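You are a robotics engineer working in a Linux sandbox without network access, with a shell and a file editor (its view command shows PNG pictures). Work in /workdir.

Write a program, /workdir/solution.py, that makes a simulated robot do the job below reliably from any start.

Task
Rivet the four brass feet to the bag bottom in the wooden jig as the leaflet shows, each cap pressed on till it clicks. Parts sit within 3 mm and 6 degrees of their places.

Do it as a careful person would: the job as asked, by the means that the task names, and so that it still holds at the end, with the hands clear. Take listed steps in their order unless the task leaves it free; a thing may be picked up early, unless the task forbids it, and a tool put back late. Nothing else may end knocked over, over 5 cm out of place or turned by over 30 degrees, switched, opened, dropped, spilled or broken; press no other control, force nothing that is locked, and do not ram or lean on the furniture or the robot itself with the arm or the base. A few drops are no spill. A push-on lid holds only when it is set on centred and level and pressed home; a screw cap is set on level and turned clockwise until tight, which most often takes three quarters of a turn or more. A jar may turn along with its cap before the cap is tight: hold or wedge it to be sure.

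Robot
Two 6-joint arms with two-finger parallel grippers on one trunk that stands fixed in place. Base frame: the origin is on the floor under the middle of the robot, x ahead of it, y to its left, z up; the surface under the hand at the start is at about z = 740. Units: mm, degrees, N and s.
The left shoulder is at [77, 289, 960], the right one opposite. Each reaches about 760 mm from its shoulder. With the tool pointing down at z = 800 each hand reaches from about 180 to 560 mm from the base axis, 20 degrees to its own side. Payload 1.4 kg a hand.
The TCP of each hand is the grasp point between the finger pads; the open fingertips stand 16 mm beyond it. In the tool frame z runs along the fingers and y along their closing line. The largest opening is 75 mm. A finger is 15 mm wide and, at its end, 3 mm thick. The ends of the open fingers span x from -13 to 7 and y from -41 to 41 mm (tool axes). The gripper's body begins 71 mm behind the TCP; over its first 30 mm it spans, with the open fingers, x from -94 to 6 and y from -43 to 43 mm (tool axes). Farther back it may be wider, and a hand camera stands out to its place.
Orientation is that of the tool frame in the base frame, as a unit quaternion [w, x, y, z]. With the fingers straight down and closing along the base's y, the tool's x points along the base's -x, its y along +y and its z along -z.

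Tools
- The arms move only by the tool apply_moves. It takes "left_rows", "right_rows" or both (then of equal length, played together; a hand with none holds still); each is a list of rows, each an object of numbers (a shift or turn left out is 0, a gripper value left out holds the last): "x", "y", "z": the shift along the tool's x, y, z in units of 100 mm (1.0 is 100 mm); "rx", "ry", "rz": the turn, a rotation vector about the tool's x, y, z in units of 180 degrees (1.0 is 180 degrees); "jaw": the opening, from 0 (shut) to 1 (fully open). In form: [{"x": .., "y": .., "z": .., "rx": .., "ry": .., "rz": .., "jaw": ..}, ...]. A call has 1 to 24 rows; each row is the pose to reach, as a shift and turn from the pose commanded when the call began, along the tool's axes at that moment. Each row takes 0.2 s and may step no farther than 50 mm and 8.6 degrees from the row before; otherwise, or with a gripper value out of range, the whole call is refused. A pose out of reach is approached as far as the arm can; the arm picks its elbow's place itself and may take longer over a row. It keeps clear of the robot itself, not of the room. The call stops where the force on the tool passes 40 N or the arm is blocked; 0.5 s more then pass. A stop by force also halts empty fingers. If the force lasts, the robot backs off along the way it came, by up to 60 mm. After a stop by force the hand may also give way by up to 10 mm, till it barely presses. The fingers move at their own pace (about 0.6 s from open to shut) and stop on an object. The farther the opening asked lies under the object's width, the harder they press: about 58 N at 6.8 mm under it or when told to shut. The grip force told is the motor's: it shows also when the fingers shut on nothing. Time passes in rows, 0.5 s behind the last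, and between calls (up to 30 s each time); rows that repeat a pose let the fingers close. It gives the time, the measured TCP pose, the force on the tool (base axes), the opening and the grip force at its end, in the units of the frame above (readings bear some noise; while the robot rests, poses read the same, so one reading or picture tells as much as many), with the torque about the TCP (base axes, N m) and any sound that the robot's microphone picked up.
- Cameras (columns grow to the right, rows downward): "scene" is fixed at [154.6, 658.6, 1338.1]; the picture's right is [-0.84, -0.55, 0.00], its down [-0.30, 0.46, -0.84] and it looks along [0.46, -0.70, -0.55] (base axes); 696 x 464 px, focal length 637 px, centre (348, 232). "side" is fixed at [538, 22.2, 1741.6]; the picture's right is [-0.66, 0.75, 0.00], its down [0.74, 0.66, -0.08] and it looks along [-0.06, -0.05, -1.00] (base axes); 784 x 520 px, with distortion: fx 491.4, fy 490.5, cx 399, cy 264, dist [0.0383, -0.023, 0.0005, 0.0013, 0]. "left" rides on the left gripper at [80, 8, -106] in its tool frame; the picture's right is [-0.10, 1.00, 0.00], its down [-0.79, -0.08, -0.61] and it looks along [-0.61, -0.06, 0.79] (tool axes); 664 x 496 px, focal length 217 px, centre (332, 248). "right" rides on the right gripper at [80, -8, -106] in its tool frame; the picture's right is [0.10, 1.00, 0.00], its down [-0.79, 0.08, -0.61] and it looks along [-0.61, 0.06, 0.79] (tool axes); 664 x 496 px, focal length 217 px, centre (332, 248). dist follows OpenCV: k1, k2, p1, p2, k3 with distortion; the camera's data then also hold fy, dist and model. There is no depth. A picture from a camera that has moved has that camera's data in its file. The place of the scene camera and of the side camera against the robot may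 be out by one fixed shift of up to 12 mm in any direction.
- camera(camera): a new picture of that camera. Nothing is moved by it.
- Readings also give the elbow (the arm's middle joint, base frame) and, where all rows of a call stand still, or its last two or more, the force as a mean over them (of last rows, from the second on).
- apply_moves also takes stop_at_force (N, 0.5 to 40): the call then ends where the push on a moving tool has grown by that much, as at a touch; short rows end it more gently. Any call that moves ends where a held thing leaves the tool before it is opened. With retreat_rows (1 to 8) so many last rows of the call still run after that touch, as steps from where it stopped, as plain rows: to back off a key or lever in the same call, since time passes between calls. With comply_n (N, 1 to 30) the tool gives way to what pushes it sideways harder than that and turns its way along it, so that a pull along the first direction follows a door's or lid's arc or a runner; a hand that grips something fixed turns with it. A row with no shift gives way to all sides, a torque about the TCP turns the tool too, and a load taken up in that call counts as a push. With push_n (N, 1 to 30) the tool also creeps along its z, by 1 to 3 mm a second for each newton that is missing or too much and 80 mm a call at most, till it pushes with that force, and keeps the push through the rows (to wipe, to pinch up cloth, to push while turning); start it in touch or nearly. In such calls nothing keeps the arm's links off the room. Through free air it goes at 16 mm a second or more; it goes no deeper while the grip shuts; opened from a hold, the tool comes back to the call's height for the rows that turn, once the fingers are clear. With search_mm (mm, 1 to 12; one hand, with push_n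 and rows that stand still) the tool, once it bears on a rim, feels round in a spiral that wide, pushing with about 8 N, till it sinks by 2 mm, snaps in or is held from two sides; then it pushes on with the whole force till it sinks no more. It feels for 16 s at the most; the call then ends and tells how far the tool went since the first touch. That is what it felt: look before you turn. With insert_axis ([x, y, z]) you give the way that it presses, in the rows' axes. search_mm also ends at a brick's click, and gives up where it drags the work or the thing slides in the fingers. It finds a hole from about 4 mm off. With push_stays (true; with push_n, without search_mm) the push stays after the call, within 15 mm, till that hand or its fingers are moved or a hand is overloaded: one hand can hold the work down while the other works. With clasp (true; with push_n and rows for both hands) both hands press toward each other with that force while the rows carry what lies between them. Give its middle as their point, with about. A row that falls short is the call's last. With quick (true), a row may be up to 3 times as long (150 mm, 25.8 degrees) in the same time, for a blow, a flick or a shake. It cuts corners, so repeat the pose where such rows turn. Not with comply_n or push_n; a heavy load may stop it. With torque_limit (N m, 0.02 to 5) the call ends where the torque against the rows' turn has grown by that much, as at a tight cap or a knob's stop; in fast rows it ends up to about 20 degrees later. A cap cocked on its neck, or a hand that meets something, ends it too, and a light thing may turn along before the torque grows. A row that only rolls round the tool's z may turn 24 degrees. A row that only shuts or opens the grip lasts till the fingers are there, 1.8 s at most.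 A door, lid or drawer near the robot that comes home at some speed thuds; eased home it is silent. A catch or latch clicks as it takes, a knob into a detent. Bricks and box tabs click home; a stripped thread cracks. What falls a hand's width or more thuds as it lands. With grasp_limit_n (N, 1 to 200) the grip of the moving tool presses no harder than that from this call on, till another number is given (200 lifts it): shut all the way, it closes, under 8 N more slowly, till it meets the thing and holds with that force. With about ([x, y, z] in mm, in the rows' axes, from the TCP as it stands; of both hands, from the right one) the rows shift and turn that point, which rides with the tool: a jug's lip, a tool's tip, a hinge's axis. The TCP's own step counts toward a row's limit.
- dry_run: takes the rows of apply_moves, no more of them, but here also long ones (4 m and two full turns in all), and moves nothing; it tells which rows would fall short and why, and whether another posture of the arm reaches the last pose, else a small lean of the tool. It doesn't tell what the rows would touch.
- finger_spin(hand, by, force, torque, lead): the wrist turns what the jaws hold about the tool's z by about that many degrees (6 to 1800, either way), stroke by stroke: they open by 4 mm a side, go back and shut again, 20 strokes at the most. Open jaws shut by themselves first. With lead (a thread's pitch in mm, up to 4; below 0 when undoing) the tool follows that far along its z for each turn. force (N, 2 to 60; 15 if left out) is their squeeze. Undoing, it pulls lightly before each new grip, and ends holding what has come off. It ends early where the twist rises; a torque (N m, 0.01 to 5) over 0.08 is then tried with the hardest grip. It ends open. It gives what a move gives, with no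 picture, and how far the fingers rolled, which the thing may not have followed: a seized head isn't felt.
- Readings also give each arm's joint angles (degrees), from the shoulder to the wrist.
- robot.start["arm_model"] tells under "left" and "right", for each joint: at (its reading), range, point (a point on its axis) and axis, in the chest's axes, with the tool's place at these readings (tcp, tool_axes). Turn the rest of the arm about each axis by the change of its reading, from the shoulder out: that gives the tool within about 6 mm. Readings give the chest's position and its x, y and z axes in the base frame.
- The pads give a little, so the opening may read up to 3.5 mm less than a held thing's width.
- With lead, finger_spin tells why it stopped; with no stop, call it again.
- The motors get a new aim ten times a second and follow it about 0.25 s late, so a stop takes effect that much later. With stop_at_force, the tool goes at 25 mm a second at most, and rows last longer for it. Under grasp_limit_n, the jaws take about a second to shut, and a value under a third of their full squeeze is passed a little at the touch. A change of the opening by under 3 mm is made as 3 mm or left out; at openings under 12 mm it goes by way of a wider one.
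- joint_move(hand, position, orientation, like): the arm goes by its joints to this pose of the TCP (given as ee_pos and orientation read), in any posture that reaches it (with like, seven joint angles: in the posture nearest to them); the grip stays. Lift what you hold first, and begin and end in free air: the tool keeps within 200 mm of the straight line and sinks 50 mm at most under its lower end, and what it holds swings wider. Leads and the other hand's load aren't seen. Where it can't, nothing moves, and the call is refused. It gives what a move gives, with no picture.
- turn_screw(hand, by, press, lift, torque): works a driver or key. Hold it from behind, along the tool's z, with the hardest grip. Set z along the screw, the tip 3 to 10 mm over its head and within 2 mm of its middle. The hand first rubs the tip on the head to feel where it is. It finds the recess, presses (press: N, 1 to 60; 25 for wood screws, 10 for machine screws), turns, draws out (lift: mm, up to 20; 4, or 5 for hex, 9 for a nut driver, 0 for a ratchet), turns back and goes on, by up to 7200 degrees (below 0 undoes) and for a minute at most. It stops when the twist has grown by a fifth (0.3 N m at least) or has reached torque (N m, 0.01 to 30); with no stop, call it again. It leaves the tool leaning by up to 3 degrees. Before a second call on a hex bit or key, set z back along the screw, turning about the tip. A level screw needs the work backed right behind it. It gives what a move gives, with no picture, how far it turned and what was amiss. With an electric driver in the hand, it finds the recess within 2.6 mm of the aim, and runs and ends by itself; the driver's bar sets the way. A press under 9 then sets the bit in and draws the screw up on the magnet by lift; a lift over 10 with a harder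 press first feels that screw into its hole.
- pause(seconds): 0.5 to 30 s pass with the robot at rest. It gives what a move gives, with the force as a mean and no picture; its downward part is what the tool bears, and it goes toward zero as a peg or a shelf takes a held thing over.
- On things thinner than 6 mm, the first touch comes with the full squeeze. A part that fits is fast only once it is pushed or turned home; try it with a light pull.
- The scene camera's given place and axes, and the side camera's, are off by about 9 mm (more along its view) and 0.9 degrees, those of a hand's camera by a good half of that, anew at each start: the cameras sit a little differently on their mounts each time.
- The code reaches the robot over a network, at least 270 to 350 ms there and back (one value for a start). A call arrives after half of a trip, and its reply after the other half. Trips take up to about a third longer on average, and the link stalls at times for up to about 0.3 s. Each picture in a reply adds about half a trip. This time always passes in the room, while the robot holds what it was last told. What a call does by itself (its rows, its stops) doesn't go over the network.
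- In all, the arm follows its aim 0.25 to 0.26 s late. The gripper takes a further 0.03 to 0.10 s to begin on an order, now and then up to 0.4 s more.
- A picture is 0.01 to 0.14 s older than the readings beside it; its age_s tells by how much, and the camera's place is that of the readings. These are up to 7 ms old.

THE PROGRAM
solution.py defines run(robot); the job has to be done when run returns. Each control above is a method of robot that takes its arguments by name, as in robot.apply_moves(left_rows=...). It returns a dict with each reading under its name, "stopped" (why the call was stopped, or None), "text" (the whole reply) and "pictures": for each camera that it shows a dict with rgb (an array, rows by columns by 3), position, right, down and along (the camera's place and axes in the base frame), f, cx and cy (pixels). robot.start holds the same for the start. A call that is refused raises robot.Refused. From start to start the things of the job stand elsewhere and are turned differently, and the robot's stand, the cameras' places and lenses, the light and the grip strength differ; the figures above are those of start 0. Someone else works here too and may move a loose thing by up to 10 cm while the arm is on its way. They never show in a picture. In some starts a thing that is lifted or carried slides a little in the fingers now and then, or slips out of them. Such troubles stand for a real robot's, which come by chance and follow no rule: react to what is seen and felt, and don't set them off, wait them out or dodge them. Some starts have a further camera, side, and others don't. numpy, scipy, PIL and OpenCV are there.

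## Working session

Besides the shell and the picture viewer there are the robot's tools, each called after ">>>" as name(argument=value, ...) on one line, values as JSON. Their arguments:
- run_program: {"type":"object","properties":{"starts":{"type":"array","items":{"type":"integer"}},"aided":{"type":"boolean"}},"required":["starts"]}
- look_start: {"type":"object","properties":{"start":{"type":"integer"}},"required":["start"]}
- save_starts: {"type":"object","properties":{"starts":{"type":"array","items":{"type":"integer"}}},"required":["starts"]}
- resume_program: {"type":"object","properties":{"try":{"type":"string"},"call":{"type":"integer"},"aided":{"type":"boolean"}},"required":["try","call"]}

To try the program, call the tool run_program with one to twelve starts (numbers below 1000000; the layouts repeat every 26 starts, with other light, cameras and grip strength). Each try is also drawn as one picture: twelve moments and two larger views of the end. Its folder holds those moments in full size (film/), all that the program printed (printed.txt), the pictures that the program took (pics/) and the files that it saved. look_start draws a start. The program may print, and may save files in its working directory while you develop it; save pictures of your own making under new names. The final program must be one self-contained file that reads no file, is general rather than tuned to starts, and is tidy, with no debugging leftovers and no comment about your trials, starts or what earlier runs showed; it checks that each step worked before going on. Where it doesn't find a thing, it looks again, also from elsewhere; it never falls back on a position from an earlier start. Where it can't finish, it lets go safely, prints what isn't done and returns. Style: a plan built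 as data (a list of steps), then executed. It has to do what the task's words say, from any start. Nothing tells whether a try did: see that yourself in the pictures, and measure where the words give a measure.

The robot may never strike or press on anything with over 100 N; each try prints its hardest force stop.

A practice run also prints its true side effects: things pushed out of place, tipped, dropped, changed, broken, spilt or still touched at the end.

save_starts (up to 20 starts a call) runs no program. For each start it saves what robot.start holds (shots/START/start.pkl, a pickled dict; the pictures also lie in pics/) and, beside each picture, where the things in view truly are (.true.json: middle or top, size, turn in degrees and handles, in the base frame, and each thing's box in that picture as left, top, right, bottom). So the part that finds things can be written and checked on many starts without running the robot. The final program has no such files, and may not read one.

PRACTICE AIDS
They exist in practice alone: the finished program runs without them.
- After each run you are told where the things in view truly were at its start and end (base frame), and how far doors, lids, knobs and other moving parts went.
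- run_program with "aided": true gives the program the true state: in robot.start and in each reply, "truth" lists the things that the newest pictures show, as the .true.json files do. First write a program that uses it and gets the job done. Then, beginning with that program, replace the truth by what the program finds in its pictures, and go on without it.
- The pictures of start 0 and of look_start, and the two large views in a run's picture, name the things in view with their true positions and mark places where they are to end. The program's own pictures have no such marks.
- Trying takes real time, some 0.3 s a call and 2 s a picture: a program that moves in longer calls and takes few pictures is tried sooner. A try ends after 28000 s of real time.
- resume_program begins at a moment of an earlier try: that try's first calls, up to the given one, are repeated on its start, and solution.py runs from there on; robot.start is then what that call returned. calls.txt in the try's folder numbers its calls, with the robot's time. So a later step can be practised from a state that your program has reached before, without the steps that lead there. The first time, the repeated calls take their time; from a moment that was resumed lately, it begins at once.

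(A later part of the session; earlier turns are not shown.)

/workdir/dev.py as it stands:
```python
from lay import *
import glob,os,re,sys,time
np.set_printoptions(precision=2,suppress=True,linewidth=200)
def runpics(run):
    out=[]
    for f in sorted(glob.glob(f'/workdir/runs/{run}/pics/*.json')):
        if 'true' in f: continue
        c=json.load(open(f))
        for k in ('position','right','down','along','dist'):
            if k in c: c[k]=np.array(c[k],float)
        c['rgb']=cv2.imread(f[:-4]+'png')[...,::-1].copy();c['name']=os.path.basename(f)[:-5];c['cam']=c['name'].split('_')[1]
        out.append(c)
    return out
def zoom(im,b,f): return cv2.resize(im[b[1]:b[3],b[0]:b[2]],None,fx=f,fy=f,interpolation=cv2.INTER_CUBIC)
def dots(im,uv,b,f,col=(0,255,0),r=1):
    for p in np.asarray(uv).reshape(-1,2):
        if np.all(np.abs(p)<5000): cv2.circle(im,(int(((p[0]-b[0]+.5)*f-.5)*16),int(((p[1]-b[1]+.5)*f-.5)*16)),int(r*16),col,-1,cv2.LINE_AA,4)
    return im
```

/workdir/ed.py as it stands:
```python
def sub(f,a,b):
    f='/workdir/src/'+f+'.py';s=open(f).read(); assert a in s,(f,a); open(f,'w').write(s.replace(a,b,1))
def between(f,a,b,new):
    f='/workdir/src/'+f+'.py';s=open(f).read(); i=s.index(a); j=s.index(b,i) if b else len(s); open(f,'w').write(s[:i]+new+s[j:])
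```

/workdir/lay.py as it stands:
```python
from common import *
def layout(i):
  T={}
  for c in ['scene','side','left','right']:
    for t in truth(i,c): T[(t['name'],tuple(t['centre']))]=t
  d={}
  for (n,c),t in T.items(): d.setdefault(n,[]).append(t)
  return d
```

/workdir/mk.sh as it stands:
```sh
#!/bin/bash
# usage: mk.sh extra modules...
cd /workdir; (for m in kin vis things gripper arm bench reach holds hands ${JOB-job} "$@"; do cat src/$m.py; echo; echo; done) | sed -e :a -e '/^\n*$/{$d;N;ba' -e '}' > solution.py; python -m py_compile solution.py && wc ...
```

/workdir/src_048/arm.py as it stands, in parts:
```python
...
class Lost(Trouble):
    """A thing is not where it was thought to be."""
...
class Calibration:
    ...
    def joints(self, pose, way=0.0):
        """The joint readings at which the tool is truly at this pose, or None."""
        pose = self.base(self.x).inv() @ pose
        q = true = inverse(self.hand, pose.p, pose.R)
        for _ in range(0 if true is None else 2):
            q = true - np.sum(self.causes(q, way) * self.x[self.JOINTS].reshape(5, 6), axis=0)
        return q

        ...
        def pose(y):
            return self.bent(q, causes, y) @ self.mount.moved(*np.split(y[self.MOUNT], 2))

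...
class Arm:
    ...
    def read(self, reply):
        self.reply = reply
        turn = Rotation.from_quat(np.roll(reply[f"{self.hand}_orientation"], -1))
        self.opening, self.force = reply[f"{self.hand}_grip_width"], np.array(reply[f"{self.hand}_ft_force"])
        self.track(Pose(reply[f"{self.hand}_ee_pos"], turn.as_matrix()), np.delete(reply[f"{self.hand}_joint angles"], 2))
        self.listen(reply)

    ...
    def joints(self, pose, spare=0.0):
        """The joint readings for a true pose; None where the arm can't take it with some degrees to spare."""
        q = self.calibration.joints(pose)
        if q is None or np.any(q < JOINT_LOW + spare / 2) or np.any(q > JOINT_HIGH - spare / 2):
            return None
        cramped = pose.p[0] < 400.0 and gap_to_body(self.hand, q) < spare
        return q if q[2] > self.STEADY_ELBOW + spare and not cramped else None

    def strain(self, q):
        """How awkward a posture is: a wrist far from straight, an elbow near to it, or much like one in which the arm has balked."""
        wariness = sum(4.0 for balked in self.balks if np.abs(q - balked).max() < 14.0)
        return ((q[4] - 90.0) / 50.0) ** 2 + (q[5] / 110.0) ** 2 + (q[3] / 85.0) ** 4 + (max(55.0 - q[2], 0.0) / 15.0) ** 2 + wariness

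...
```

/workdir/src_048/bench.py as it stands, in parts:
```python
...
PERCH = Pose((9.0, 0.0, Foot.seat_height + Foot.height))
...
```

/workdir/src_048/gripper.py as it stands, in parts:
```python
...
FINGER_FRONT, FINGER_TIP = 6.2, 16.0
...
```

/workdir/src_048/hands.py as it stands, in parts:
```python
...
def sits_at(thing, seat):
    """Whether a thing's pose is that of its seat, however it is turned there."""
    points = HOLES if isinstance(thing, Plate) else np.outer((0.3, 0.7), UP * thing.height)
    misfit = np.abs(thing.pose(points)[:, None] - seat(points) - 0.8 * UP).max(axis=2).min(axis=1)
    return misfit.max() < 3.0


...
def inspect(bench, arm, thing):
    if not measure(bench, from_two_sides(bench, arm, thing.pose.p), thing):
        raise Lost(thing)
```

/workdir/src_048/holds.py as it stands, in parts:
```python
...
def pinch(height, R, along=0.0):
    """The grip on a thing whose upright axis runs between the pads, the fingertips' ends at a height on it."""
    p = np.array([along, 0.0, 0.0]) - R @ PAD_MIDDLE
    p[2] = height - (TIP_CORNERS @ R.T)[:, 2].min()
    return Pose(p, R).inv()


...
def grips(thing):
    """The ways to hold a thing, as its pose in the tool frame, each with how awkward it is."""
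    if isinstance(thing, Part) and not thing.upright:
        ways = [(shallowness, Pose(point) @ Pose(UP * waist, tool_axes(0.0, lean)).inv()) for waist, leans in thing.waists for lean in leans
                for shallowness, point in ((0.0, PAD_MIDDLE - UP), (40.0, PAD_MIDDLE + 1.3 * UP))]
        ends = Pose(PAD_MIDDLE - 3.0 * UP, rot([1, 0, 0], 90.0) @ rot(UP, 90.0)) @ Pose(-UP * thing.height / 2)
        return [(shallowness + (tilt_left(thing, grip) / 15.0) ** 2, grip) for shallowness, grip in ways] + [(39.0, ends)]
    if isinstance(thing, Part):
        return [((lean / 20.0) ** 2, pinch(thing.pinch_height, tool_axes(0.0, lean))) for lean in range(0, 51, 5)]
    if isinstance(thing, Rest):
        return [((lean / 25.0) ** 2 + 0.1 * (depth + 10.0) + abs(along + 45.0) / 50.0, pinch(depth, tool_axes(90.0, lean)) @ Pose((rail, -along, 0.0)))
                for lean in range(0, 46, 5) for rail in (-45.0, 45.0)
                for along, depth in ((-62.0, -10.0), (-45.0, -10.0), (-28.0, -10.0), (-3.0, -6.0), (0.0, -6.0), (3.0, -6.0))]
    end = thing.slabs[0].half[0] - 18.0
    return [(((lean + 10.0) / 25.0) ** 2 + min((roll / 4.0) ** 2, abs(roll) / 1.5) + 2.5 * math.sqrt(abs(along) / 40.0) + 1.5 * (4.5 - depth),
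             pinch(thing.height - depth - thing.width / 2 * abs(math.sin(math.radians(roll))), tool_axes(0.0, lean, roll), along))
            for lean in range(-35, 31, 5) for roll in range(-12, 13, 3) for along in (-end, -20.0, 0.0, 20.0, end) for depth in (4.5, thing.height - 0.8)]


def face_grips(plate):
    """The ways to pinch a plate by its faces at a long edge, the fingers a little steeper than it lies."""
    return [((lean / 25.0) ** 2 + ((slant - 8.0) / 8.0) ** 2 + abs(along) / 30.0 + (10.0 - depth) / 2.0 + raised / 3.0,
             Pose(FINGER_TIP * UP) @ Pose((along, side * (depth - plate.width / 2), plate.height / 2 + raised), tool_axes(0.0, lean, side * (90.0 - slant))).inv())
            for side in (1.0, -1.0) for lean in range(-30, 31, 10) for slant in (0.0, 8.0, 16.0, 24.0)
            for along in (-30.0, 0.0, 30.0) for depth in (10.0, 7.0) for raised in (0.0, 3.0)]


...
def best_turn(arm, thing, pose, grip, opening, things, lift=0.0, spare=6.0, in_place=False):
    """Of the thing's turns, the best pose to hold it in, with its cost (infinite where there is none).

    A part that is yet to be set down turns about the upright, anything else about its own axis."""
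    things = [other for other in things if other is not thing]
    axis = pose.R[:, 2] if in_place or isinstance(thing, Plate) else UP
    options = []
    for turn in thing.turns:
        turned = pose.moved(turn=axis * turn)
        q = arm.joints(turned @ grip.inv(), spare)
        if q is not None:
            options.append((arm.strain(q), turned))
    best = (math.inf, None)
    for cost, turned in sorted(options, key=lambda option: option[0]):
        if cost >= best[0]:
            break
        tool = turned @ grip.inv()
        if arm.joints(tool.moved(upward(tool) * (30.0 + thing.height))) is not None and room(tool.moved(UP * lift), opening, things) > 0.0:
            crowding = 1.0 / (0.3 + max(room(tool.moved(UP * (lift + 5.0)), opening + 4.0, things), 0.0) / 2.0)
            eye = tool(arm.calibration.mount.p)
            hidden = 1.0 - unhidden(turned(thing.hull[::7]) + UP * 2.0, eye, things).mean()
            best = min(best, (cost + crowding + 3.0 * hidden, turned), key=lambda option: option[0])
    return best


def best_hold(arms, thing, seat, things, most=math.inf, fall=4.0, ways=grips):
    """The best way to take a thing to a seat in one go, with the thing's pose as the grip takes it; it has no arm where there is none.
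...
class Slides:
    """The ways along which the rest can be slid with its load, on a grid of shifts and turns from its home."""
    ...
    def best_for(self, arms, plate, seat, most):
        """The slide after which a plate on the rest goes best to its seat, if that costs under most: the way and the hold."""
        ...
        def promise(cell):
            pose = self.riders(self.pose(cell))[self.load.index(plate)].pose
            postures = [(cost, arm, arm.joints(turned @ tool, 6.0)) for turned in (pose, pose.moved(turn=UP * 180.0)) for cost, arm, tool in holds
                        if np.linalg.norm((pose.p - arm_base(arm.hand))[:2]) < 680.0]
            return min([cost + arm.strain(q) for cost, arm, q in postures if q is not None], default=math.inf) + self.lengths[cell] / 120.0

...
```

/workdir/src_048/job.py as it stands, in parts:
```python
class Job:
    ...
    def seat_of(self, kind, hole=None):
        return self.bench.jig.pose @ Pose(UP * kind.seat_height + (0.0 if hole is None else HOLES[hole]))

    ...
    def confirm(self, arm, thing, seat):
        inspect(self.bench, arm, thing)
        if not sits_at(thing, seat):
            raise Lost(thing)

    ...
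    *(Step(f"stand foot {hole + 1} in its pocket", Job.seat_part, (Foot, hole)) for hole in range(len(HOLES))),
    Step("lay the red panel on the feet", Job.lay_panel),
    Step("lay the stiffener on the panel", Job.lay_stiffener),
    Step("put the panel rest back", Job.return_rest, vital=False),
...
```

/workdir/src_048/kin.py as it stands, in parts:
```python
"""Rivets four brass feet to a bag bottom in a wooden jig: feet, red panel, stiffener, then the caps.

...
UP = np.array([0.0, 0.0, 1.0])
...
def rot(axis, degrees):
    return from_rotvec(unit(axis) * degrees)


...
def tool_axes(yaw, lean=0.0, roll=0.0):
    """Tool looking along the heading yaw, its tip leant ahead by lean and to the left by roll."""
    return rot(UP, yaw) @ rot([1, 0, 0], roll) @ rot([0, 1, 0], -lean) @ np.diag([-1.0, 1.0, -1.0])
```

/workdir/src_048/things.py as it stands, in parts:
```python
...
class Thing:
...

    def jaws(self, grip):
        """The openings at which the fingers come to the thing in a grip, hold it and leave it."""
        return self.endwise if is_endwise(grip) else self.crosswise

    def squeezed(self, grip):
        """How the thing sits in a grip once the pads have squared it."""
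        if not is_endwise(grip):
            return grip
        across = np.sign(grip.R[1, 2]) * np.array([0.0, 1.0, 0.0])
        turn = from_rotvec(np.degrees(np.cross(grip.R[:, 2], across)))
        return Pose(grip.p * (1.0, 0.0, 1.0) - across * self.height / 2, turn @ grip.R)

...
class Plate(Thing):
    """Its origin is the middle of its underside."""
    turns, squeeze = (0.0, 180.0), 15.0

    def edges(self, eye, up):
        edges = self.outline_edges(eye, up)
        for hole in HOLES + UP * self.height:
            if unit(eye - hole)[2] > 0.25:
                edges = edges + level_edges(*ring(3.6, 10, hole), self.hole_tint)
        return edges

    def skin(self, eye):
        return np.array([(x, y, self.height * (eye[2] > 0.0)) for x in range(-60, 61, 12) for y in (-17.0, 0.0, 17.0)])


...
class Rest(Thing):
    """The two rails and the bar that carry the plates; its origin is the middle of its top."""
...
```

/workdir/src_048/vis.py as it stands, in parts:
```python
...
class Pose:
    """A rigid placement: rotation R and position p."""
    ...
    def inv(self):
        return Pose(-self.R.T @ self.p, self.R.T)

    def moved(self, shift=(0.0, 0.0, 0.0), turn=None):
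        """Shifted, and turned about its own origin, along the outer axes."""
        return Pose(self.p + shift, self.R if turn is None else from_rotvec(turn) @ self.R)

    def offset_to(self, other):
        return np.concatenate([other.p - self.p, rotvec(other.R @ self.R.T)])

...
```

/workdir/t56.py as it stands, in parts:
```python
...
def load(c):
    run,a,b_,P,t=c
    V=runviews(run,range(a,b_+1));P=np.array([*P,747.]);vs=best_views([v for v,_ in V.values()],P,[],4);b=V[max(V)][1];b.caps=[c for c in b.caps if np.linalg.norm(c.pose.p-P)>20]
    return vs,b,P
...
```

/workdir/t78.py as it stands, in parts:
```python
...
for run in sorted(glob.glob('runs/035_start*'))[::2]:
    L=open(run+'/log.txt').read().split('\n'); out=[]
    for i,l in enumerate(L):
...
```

```bash
cd /workdir; python - <<'E'
from ed import *
sub('things','''    def jaws(self, grip):
        """The openings''','''    def swing_cost(self, pose):
        """How much it speaks against a pose that the thing has to be swung round for it."""
        return 0.0

    def jaws(self, grip):
        """The openings''')
sub('things','''    turns, squeeze = (0.0, 180.0), 15.0

''','''    turns, squeeze, end_for_end = (0.0, 180.0), 15.0, 5.0

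    def swing_cost(self, pose):
        return self.end_for_end * (pose.R[:, 0] @ self.pose.R[:, 0] < 0.0)

''')
sub('holds','options.append((arm.strain(q), turned))','options.append((arm.strain(q) + thing.swing_cost(turned), turned))')
sub('holds','''pinch(thing.height - depth - thing.width / 2 * abs(math.sin(math.radians(roll))), tool_axes(0.0, lean, roll), along))
            for lean in range(-35, 31, 5) for roll in range(-12, 13, 3) for along in (-end, -20.0, 0.0, 20.0, end) for depth in (4.5, thing.height - 0.8)]''',
'''pinch(thing.height - depth - thing.width / 2 * abs(math.sin(math.radians(roll))), tool_axes(yaw, lean, roll), along))
            for yaw in thing.turns for lean in range(-35, 31, 5) for roll in range(-12, 13, 3)
            for along in (-end, -20.0, 0.0, 20.0, end) for depth in (4.5, thing.height - 0.8)]''')
sub('holds','''             Pose(FINGER_TIP * UP) @ Pose((along, side * (depth - plate.width / 2), plate.height / 2 + raised), tool_axes(0.0, lean, side * (90.0 - slant))).inv())
            for side in (1.0, -1.0) for lean''','''             Pose(FINGER_TIP * UP) @ Pose((along, side * (depth - plate.width / 2), plate.height / 2 + raised), tool_axes(0.0, lean, side * (90.0 - slant))).inv()
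             @ Pose(R=rot(UP, turn)))
            for turn in plate.turns for side in (1.0, -1.0) for lean''')
sub('holds','''arm.joints(turned @ tool, 6.0)) for turned in (pose, pose.moved(turn=UP * 180.0)) for cost, arm, tool in holds
                        if np.linalg''','''arm.joints(pose @ tool, 6.0)) for cost, arm, tool in holds
                        if np.linalg''')
E
cat > t90.py <<'E'
import sys,glob,re,time,pickle,types
SRC=sys.argv[1]
from dev import *
for _n in ['kin','vis','things','gripper','arm','bench','reach','holds','hands','job']:
    exec(compile(open(f'/workdir/{SRC}/{_n}.py').read(),_n,'exec'))
_M=sys.modules['solmod']=types.ModuleType('solmod');_M.__dict__.update({k:v for k,v in globals().items() if isinstance(v,type)})
def flipped(plate,hold,seat,things):
    old=plate.pose; plate.pose=hold.pose
    t=best_turn(hold.arm,plate,seat,plate.squeezed(hold.grip),plate.jaws(hold.grip).release,things,4.0)[1]
    f=t.R[:,0]@hold.pose.R[:,0]<0; plate.pose=old
    return 'FLIP' if f else ''
for d in sorted(glob.glob('runs/045_*')+glob.glob('runs/047_*')):
    log=open(d+'/log.txt').read(); out=[]
    for goal,name in (('lay the red panel on the feet','panel'),('lay the stiffener on the panel','stiffener')):
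        n=re.search('== '+goal+r' #(\d+)',log).group(1)
        job=pickle.load(open(f'{d}/state_{n}.pkl','rb'))[0]; b=job.bench
        for a in job.arms: a.balks=[]
        plate=getattr(b,name); seat=job.seat_of(plate); t0=time.time()
        h=best_hold(job.arms,plate,seat,b.things,6.0)
        if h.arm: s=f'direct {h.arm.hand[0]} {h.cost:.1f} {flipped(plate,h,seat,b.things)}'
        else:
            relay=best_hold(job.arms,plate,b.jig.pose@PERCH,b.things,fall=10.0)
            sl=Slides(b.rest,b.things); f=sl.best_for(job.arms,plate,seat,min(relay.cost-1.0,14.0))
            if f:
                riders=sl.riders(f[0][-1]); r=riders[sl.load.index(plate)]; th=sl.fixed+riders+[Rest(f[0][-1])]
                h=best_hold(job.arms,r,seat,th)
                s=f'slide {b.rest.home.offset_to(f[0][-1])[[0,1,5]].round()} drag {f[1].cost:.1f} then {h.arm.hand[0]} {h.cost:.1f} {flipped(r,h,seat,th)} (relay {relay.cost:.1f})'
            else: s=f'relay {relay.cost:.1f}'
        out.append(f'{s} [{time.time()-t0:.0f}s]')
    print(d[-3:],int(d[-3:])%26,' | '.join(out),flush=True)
E
export OMP_NUM_THREADS=1; (timeout 560 python t90.py src_048 > /tmp/old.txt 2>&1 &) ; timeout 560 python t90.py src > /tmp/new.txt 2>&1; cat /tmp/old.txt; echo; cat /tmp/new.txt
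```

```text
104 0 slide [-30. 100.  18.] drag 6.6 then l 3.2  (relay 19.7) [20s] | slide [-140.  160.   18.] drag 1.7 then l 2.8  (relay inf) [17s]
105 1 direct l 3.2  [0s] | slide [-90. 180.   0.] drag 1.7 then l 2.0 FLIP (relay inf) [16s]
106 2 relay 9.1 [23s] | slide [-110.  160.   24.] drag 2.9 then l 4.3  (relay inf) [31s]
107 3 relay 5.9 [9s] | slide [-70. 160.  48.] drag 3.0 then l 2.7  (relay inf) [17s]
108 4 direct l 2.8 FLIP [1s] | slide [-30. 140.  24.] drag 1.6 then l 2.6 FLIP (relay inf) [17s]
109 5 relay 6.1 [11s] | slide [-110.  140.   12.] drag 2.4 then l 4.2  (relay 15.2) [28s]
110 6 direct r 3.9  [0s] | slide [ -50. -160.  -48.] drag 2.7 then r 2.3  (relay inf) [7s]
111 7 direct r 3.3  [1s] | slide [-50. 160.  54.] drag 2.2 then l 1.6  (relay 12.7) [10s]
112 8 direct r 2.3 FLIP [0s] | slide [ -30. -180.  -18.] drag 1.5 then r 2.3 FLIP (relay 12.2) [10s]
113 9 direct l 1.9 FLIP [1s] | slide [-100.   60.    0.] drag 1.2 then l 1.8  (relay inf) [11s]
114 10 direct r 4.9  [1s] | slide [-60. 180.  36.] drag 2.5 then l 2.2  (relay 12.6) [8s]
118 14 relay 8.1 [17s] | slide [ -60. -180.  -54.] drag 4.0 then r 2.7  (relay inf) [11s]
115 11 direct l 3.0  [1s] | slide [-80. 180.  60.] drag 1.9 then l 1.6  (relay inf) [10s]
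116 12 direct r 3.5  [0s] | slide [-120. -200.  -12.] drag 1.8 then r 1.9  (relay inf) [8s]
117 13 direct r 2.0 FLIP [0s] | slide [-20. -60.  48.] drag 1.6 then r 3.0 FLIP (relay 13.9) [6s]
119 15 direct l 4.4  [0s] | slide [-130.  180.    0.] drag 1.8 then l 1.8  (relay inf) [11s]
120 16 direct r 4.5  [0s] | slide [-80. 180.  54.] drag 2.7 then l 1.6  (relay inf) [8s]
121 17 slide [ -10. -120.  -24.] drag 6.1 then r 2.8  (relay 11.7) [18s] | slide [-150. -220.  -60.] drag 1.7 then r 1.8  (relay 12.2) [8s]
122 18 direct r 3.4  [1s] | slide [-100.  200.   12.] drag 2.5 then l 2.7  (relay inf) [19s]
123 19 direct r 5.1  [1s] | slide [-70. 160.  48.] drag 3.2 then l 2.6  (relay inf) [11s]
124 20 direct r 2.5 FLIP [0s] | slide [ -20. -120.   42.] drag 1.9 then r 3.4 FLIP (relay inf) [8s]
125 21 direct r 2.1 FLIP [0s] | slide [ -40. -120.  -24.] drag 1.5 then r 2.3 FLIP (relay 14.8) [8s]
126 22 direct r 4.6  [1s] | slide [-60. 160.  48.] drag 2.6 then l 2.2  (relay 14.8) [10s]
127 23 relay 9.6 [11s] | slide [-70. 160.  54.] drag 3.3 then l 3.4  (relay inf) [13s]

104 0 slide [-30. 100.  18.] drag 6.6 then l 3.2  (relay 19.7) [24s] | slide [-90. 160.  60.] drag 1.9 then l 2.9  (relay inf) [28s]
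105 1 direct l 3.2  [1s] | slide [-90. 180.   0.] drag 1.7 then l 2.0  (relay inf) [22s]
106 2 relay 9.1 [32s] | slide [-110.  160.   24.] drag 2.9 then l 4.3  (relay inf) [51s]
107 3 relay 5.9 [20s] | slide [-70. 160.  48.] drag 3.0 then l 2.7  (relay inf) [23s]
108 4 direct l 2.8  [1s] | slide [-90. 200.   0.] drag 1.6 then l 1.9  (relay inf) [20s]
109 5 relay 6.1 [17s] | slide [-110.  140.   12.] drag 2.4 then l 4.2  (relay 15.2) [45s]
110 6 direct r 3.9  [1s] | slide [ -50. -160.  -48.] drag 2.7 then r 2.3  (relay inf) [11s]
111 7 direct r 3.3  [1s] | slide [-50. 160.  48.] drag 2.2 then l 1.7  (relay 12.7) [11s]
112 8 direct r 2.8  [1s] | slide [ -70. -220.  -54.] drag 1.7 then r 1.4  (relay 12.2) [11s]
113 9 direct l 2.1  [1s] | slide [-100.   60.    0.] drag 1.2 then l 1.8  (relay inf) [16s]
114 10 direct r 4.9  [1s] | slide [-60. 180.  36.] drag 2.5 then l 2.2  (relay 12.6) [10s]
118 14 relay 8.1 [20s] | slide [-100. -240.  -30.] drag 3.0 then r 2.5  (relay inf) [14s]
115 11 direct l 3.0  [1s] | slide [-80. 160.  60.] drag 2.0 then l 1.6  (relay inf) [14s]
116 12 direct r 3.5  [1s] | slide [-120. -200.  -12.] drag 1.8 then r 1.8  (relay inf) [11s]
117 13 direct r 2.5  [1s] | slide [-20. -60.  42.] drag 1.4 then r 3.3  (relay 13.9) [10s]
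119 15 direct l 4.4  [1s] | slide [-130.  180.    0.] drag 1.8 then l 1.8  (relay inf) [14s]
120 16 direct r 4.5  [1s] | slide [-80. 180.  54.] drag 2.7 then l 1.6  (relay inf) [12s]
121 17 slide [ -10. -120.  -24.] drag 6.1 then r 2.8  (relay 11.7) [21s] | slide [-150. -220.  -60.] drag 1.7 then r 1.8  (relay 12.2) [12s]
122 18 direct r 3.4  [1s] | slide [-100.  200.   12.] drag 2.5 then l 2.7  (relay inf) [26s]
123 19 direct r 5.1  [1s] | slide [-80. 180.  54.] drag 3.4 then l 2.3  (relay inf) [16s]
124 20 direct r 2.6  [1s] | slide [ -30. -160.   36.] drag 1.8 then r 3.3  (relay inf) [14s]
125 21 direct r 2.5  [1s] | slide [ -70. -140.  -42.] drag 1.8 then r 1.7  (relay 14.8) [9s]
```

```bash
cd /workdir; grep -n "Lost" src/{arm,bench,hands,job,things,holds,reach}.py; grep -n "class Lost" -A8 src/*.py | head -14; sed -n 184,225p src/arm.py; grep -n "PERCH" src/*.py | head -3
```

```text
src/arm.py:10:class Lost(Trouble):
src/arm.py:151:        """Raises Lost where the fingers' opening does not suit the load."""
src/arm.py:155:                raise Lost(self.load)
src/hands.py:67:    """Looks, and closes on the thing; raises Lost where it is gone."""
src/hands.py:80:            raise Lost(thing)
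src/hands.py:86:            raise Lost(thing)
src/hands.py:228:        raise Lost(thing)
src/job.py:102:            if not isinstance(trouble, Lost):
src/job.py:114:            raise Lost(part, "can't be taken as it seems to lie")
src/job.py:145:            raise Lost(thing)
src/job.py:219:                    raise Lost(foot)
src/job.py:282:        lost = [trouble.thing] if isinstance(trouble, Lost) else []
src/arm.py:10:class Lost(Trouble):
src/arm.py-11-    """A thing is not where it was thought to be."""
src/arm.py-12-
src/arm.py-13-    def __init__(self, thing, words="is not where it was"):
src/arm.py-14-        super().__init__(f"the {thing.name} {words}")
src/arm.py-15-        self.thing = thing
src/arm.py-16-
src/arm.py-17-
src/arm.py-18-def gravity_torques(hand, q):
    def play(self, path, **options):
        """Commands these joint angles, one to a row; tells why it was stopped, if it was."""
        poses = [Pose(*forward(self.hand, q)) for q in path]
        for first in range(0, len(poses), 24):
            part = poses[first:first + 24]
            steps = [self.aim.inv() @ pose for pose in part]
            rows = [dict(zip(ROW_KEYS, map(float, [*step.p / 100, *rotvec(step.R) / 180, self.jaw / FULL_OPENING]))) for step in steps]
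            self.read(self.robot.apply_moves(**{f"{self.hand}_rows": rows}, **options))
            self.aim = self.reading if self.reply["stopped"] else part[-1]
            self.check_load()
            if self.reply["stopped"]:
                break
        return self.reply["stopped"]

    @property
    def aimed_joints(self):
        q = inverse(self.hand, self.aim.p, self.aim.R)
        return self.q if q is None else q

    def between(self, start, end, pace):
        """Joint angles after start up to end, the TCP stepping about pace at most."""
        a, b = (Pose(*forward(self.hand, q)) for q in (start, end))
        offset = a.offset_to(b)
        count = math.ceil(max(np.linalg.norm(offset[:3]) / pace, np.linalg.norm(offset[3:]) / 6.0, np.abs(end - start).max() / 5.0, 1e-6))
        return list(np.linspace(start, end, count + 1)[1:])

    def follow(self, waypoints, pace=25.0, touching=False):
        """Goes through these joint readings, leading each joint by its lag and droop, which it learns in free air."""
        path, aimed, at = [], self.aimed_joints, self.q
        for q in waypoints:
            way = np.clip((q - at) / 0.15, -1.0, 1.0)
            path += self.between(aimed, q + way * self.lag - self.droop, pace)
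            aimed, at = path[-1], q
        stopped = self.play(path + path[-1:])
        if stopped or np.linalg.norm(self.reading.p - self.aim.p) > 35.0:
            self.aim = self.reading
            raise Trouble(f"the {self.hand} arm did not get where it was sent")
        if not touching and "out of reach" not in self.reply["text"]:
            miss = np.clip(self.q - at, -0.5, 0.5)
            self.droop = np.clip(self.droop + 0.3 * miss, -1.5, 1.5)
            self.lag = np.clip(self.lag - 0.12 * way * miss, 0.3 * self.LAG, 2.0 * self.LAG)

src/bench.py:2:PERCH = Pose((9.0, 0.0, Foot.seat_height + Foot.height))
src/bench.py:294:            heights = [TABLE_Z, REST_Z, *(self.jig.pose.p[2] + np.array([thing.seat_height, 16.0, PERCH.p[2]]))]
src/job.py:192:        perch = bench.jig.pose @ PERCH
```

```bash
cd /workdir; sed -n 128,160p src/arm.py; python - <<'E'
from ed import *
sub('arm','raise Lost(self.load)','raise Lost(self.load, "is not between the fingers")')
sub('job','''        if not sits_at(thing, seat):
            raise Lost(thing)''','''        if not sits_at(thing, seat):
            raise Lost(thing, "does not sit in its place")''')
sub('job','raise Lost(foot)','raise Lost(foot, "does not sit in its place")')
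sub('hands','''thing.pose.p), thing):
        raise Lost(thing)''','''thing.pose.p), thing):
        raise Lost(thing, "is not to be seen where it was put")''')
E
./mk.sh devlog
```

```text
    def __init__(self, robot, hand):
        self.robot, self.hand = robot, hand
        self.q, self.way = None, np.zeros(6)
        self.lag, self.droop = self.LAG, np.zeros(6)
        self.load, self.grip, self.clicks, self.balks = None, None, 0, []
        self.read(robot.start)
        self.aim, self.jaw = self.reading, FULL_OPENING
        picture = robot.start["pictures"][hand]
        self.given_mount = self.reading.inv() @ View(picture).given
        mount, covariance, _ = fit_mount(picture, self.given_mount, self.opening)
        self.calibration = Calibration(hand, mount, covariance)

    def read(self, reply):
        self.reply = reply
        turn = Rotation.from_quat(np.roll(reply[f"{self.hand}_orientation"], -1))
        self.opening, self.force = reply[f"{self.hand}_grip_width"], np.array(reply[f"{self.hand}_ft_force"])
        self.track(Pose(reply[f"{self.hand}_ee_pos"], turn.as_matrix()), np.delete(reply[f"{self.hand}_joint angles"], 2))
        self.listen(reply)

    def listen(self, reply):
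        self.clicks += any(sound in line for line in reply["text"].splitlines() if "heard" in line for sound in ("snap", "click"))

    def check_load(self):
        """Raises Lost where the fingers' opening does not suit the load."""
        if self.load:
            width = self.load.jaws(self.grip).width
            if abs(self.opening - width + 1.0) > 3.0 + 0.05 * width:
                raise Lost(self.load)

    def track(self, reading, coarse):
        """Takes the joint angles from a reading of the TCP, which is finer than theirs."""
        fine = inverse(self.hand, reading.p, reading.R)
        q = fine if fine is not None and np.abs(fine - coarse).max() < 3.0 else coarse
2369 solution.py
```

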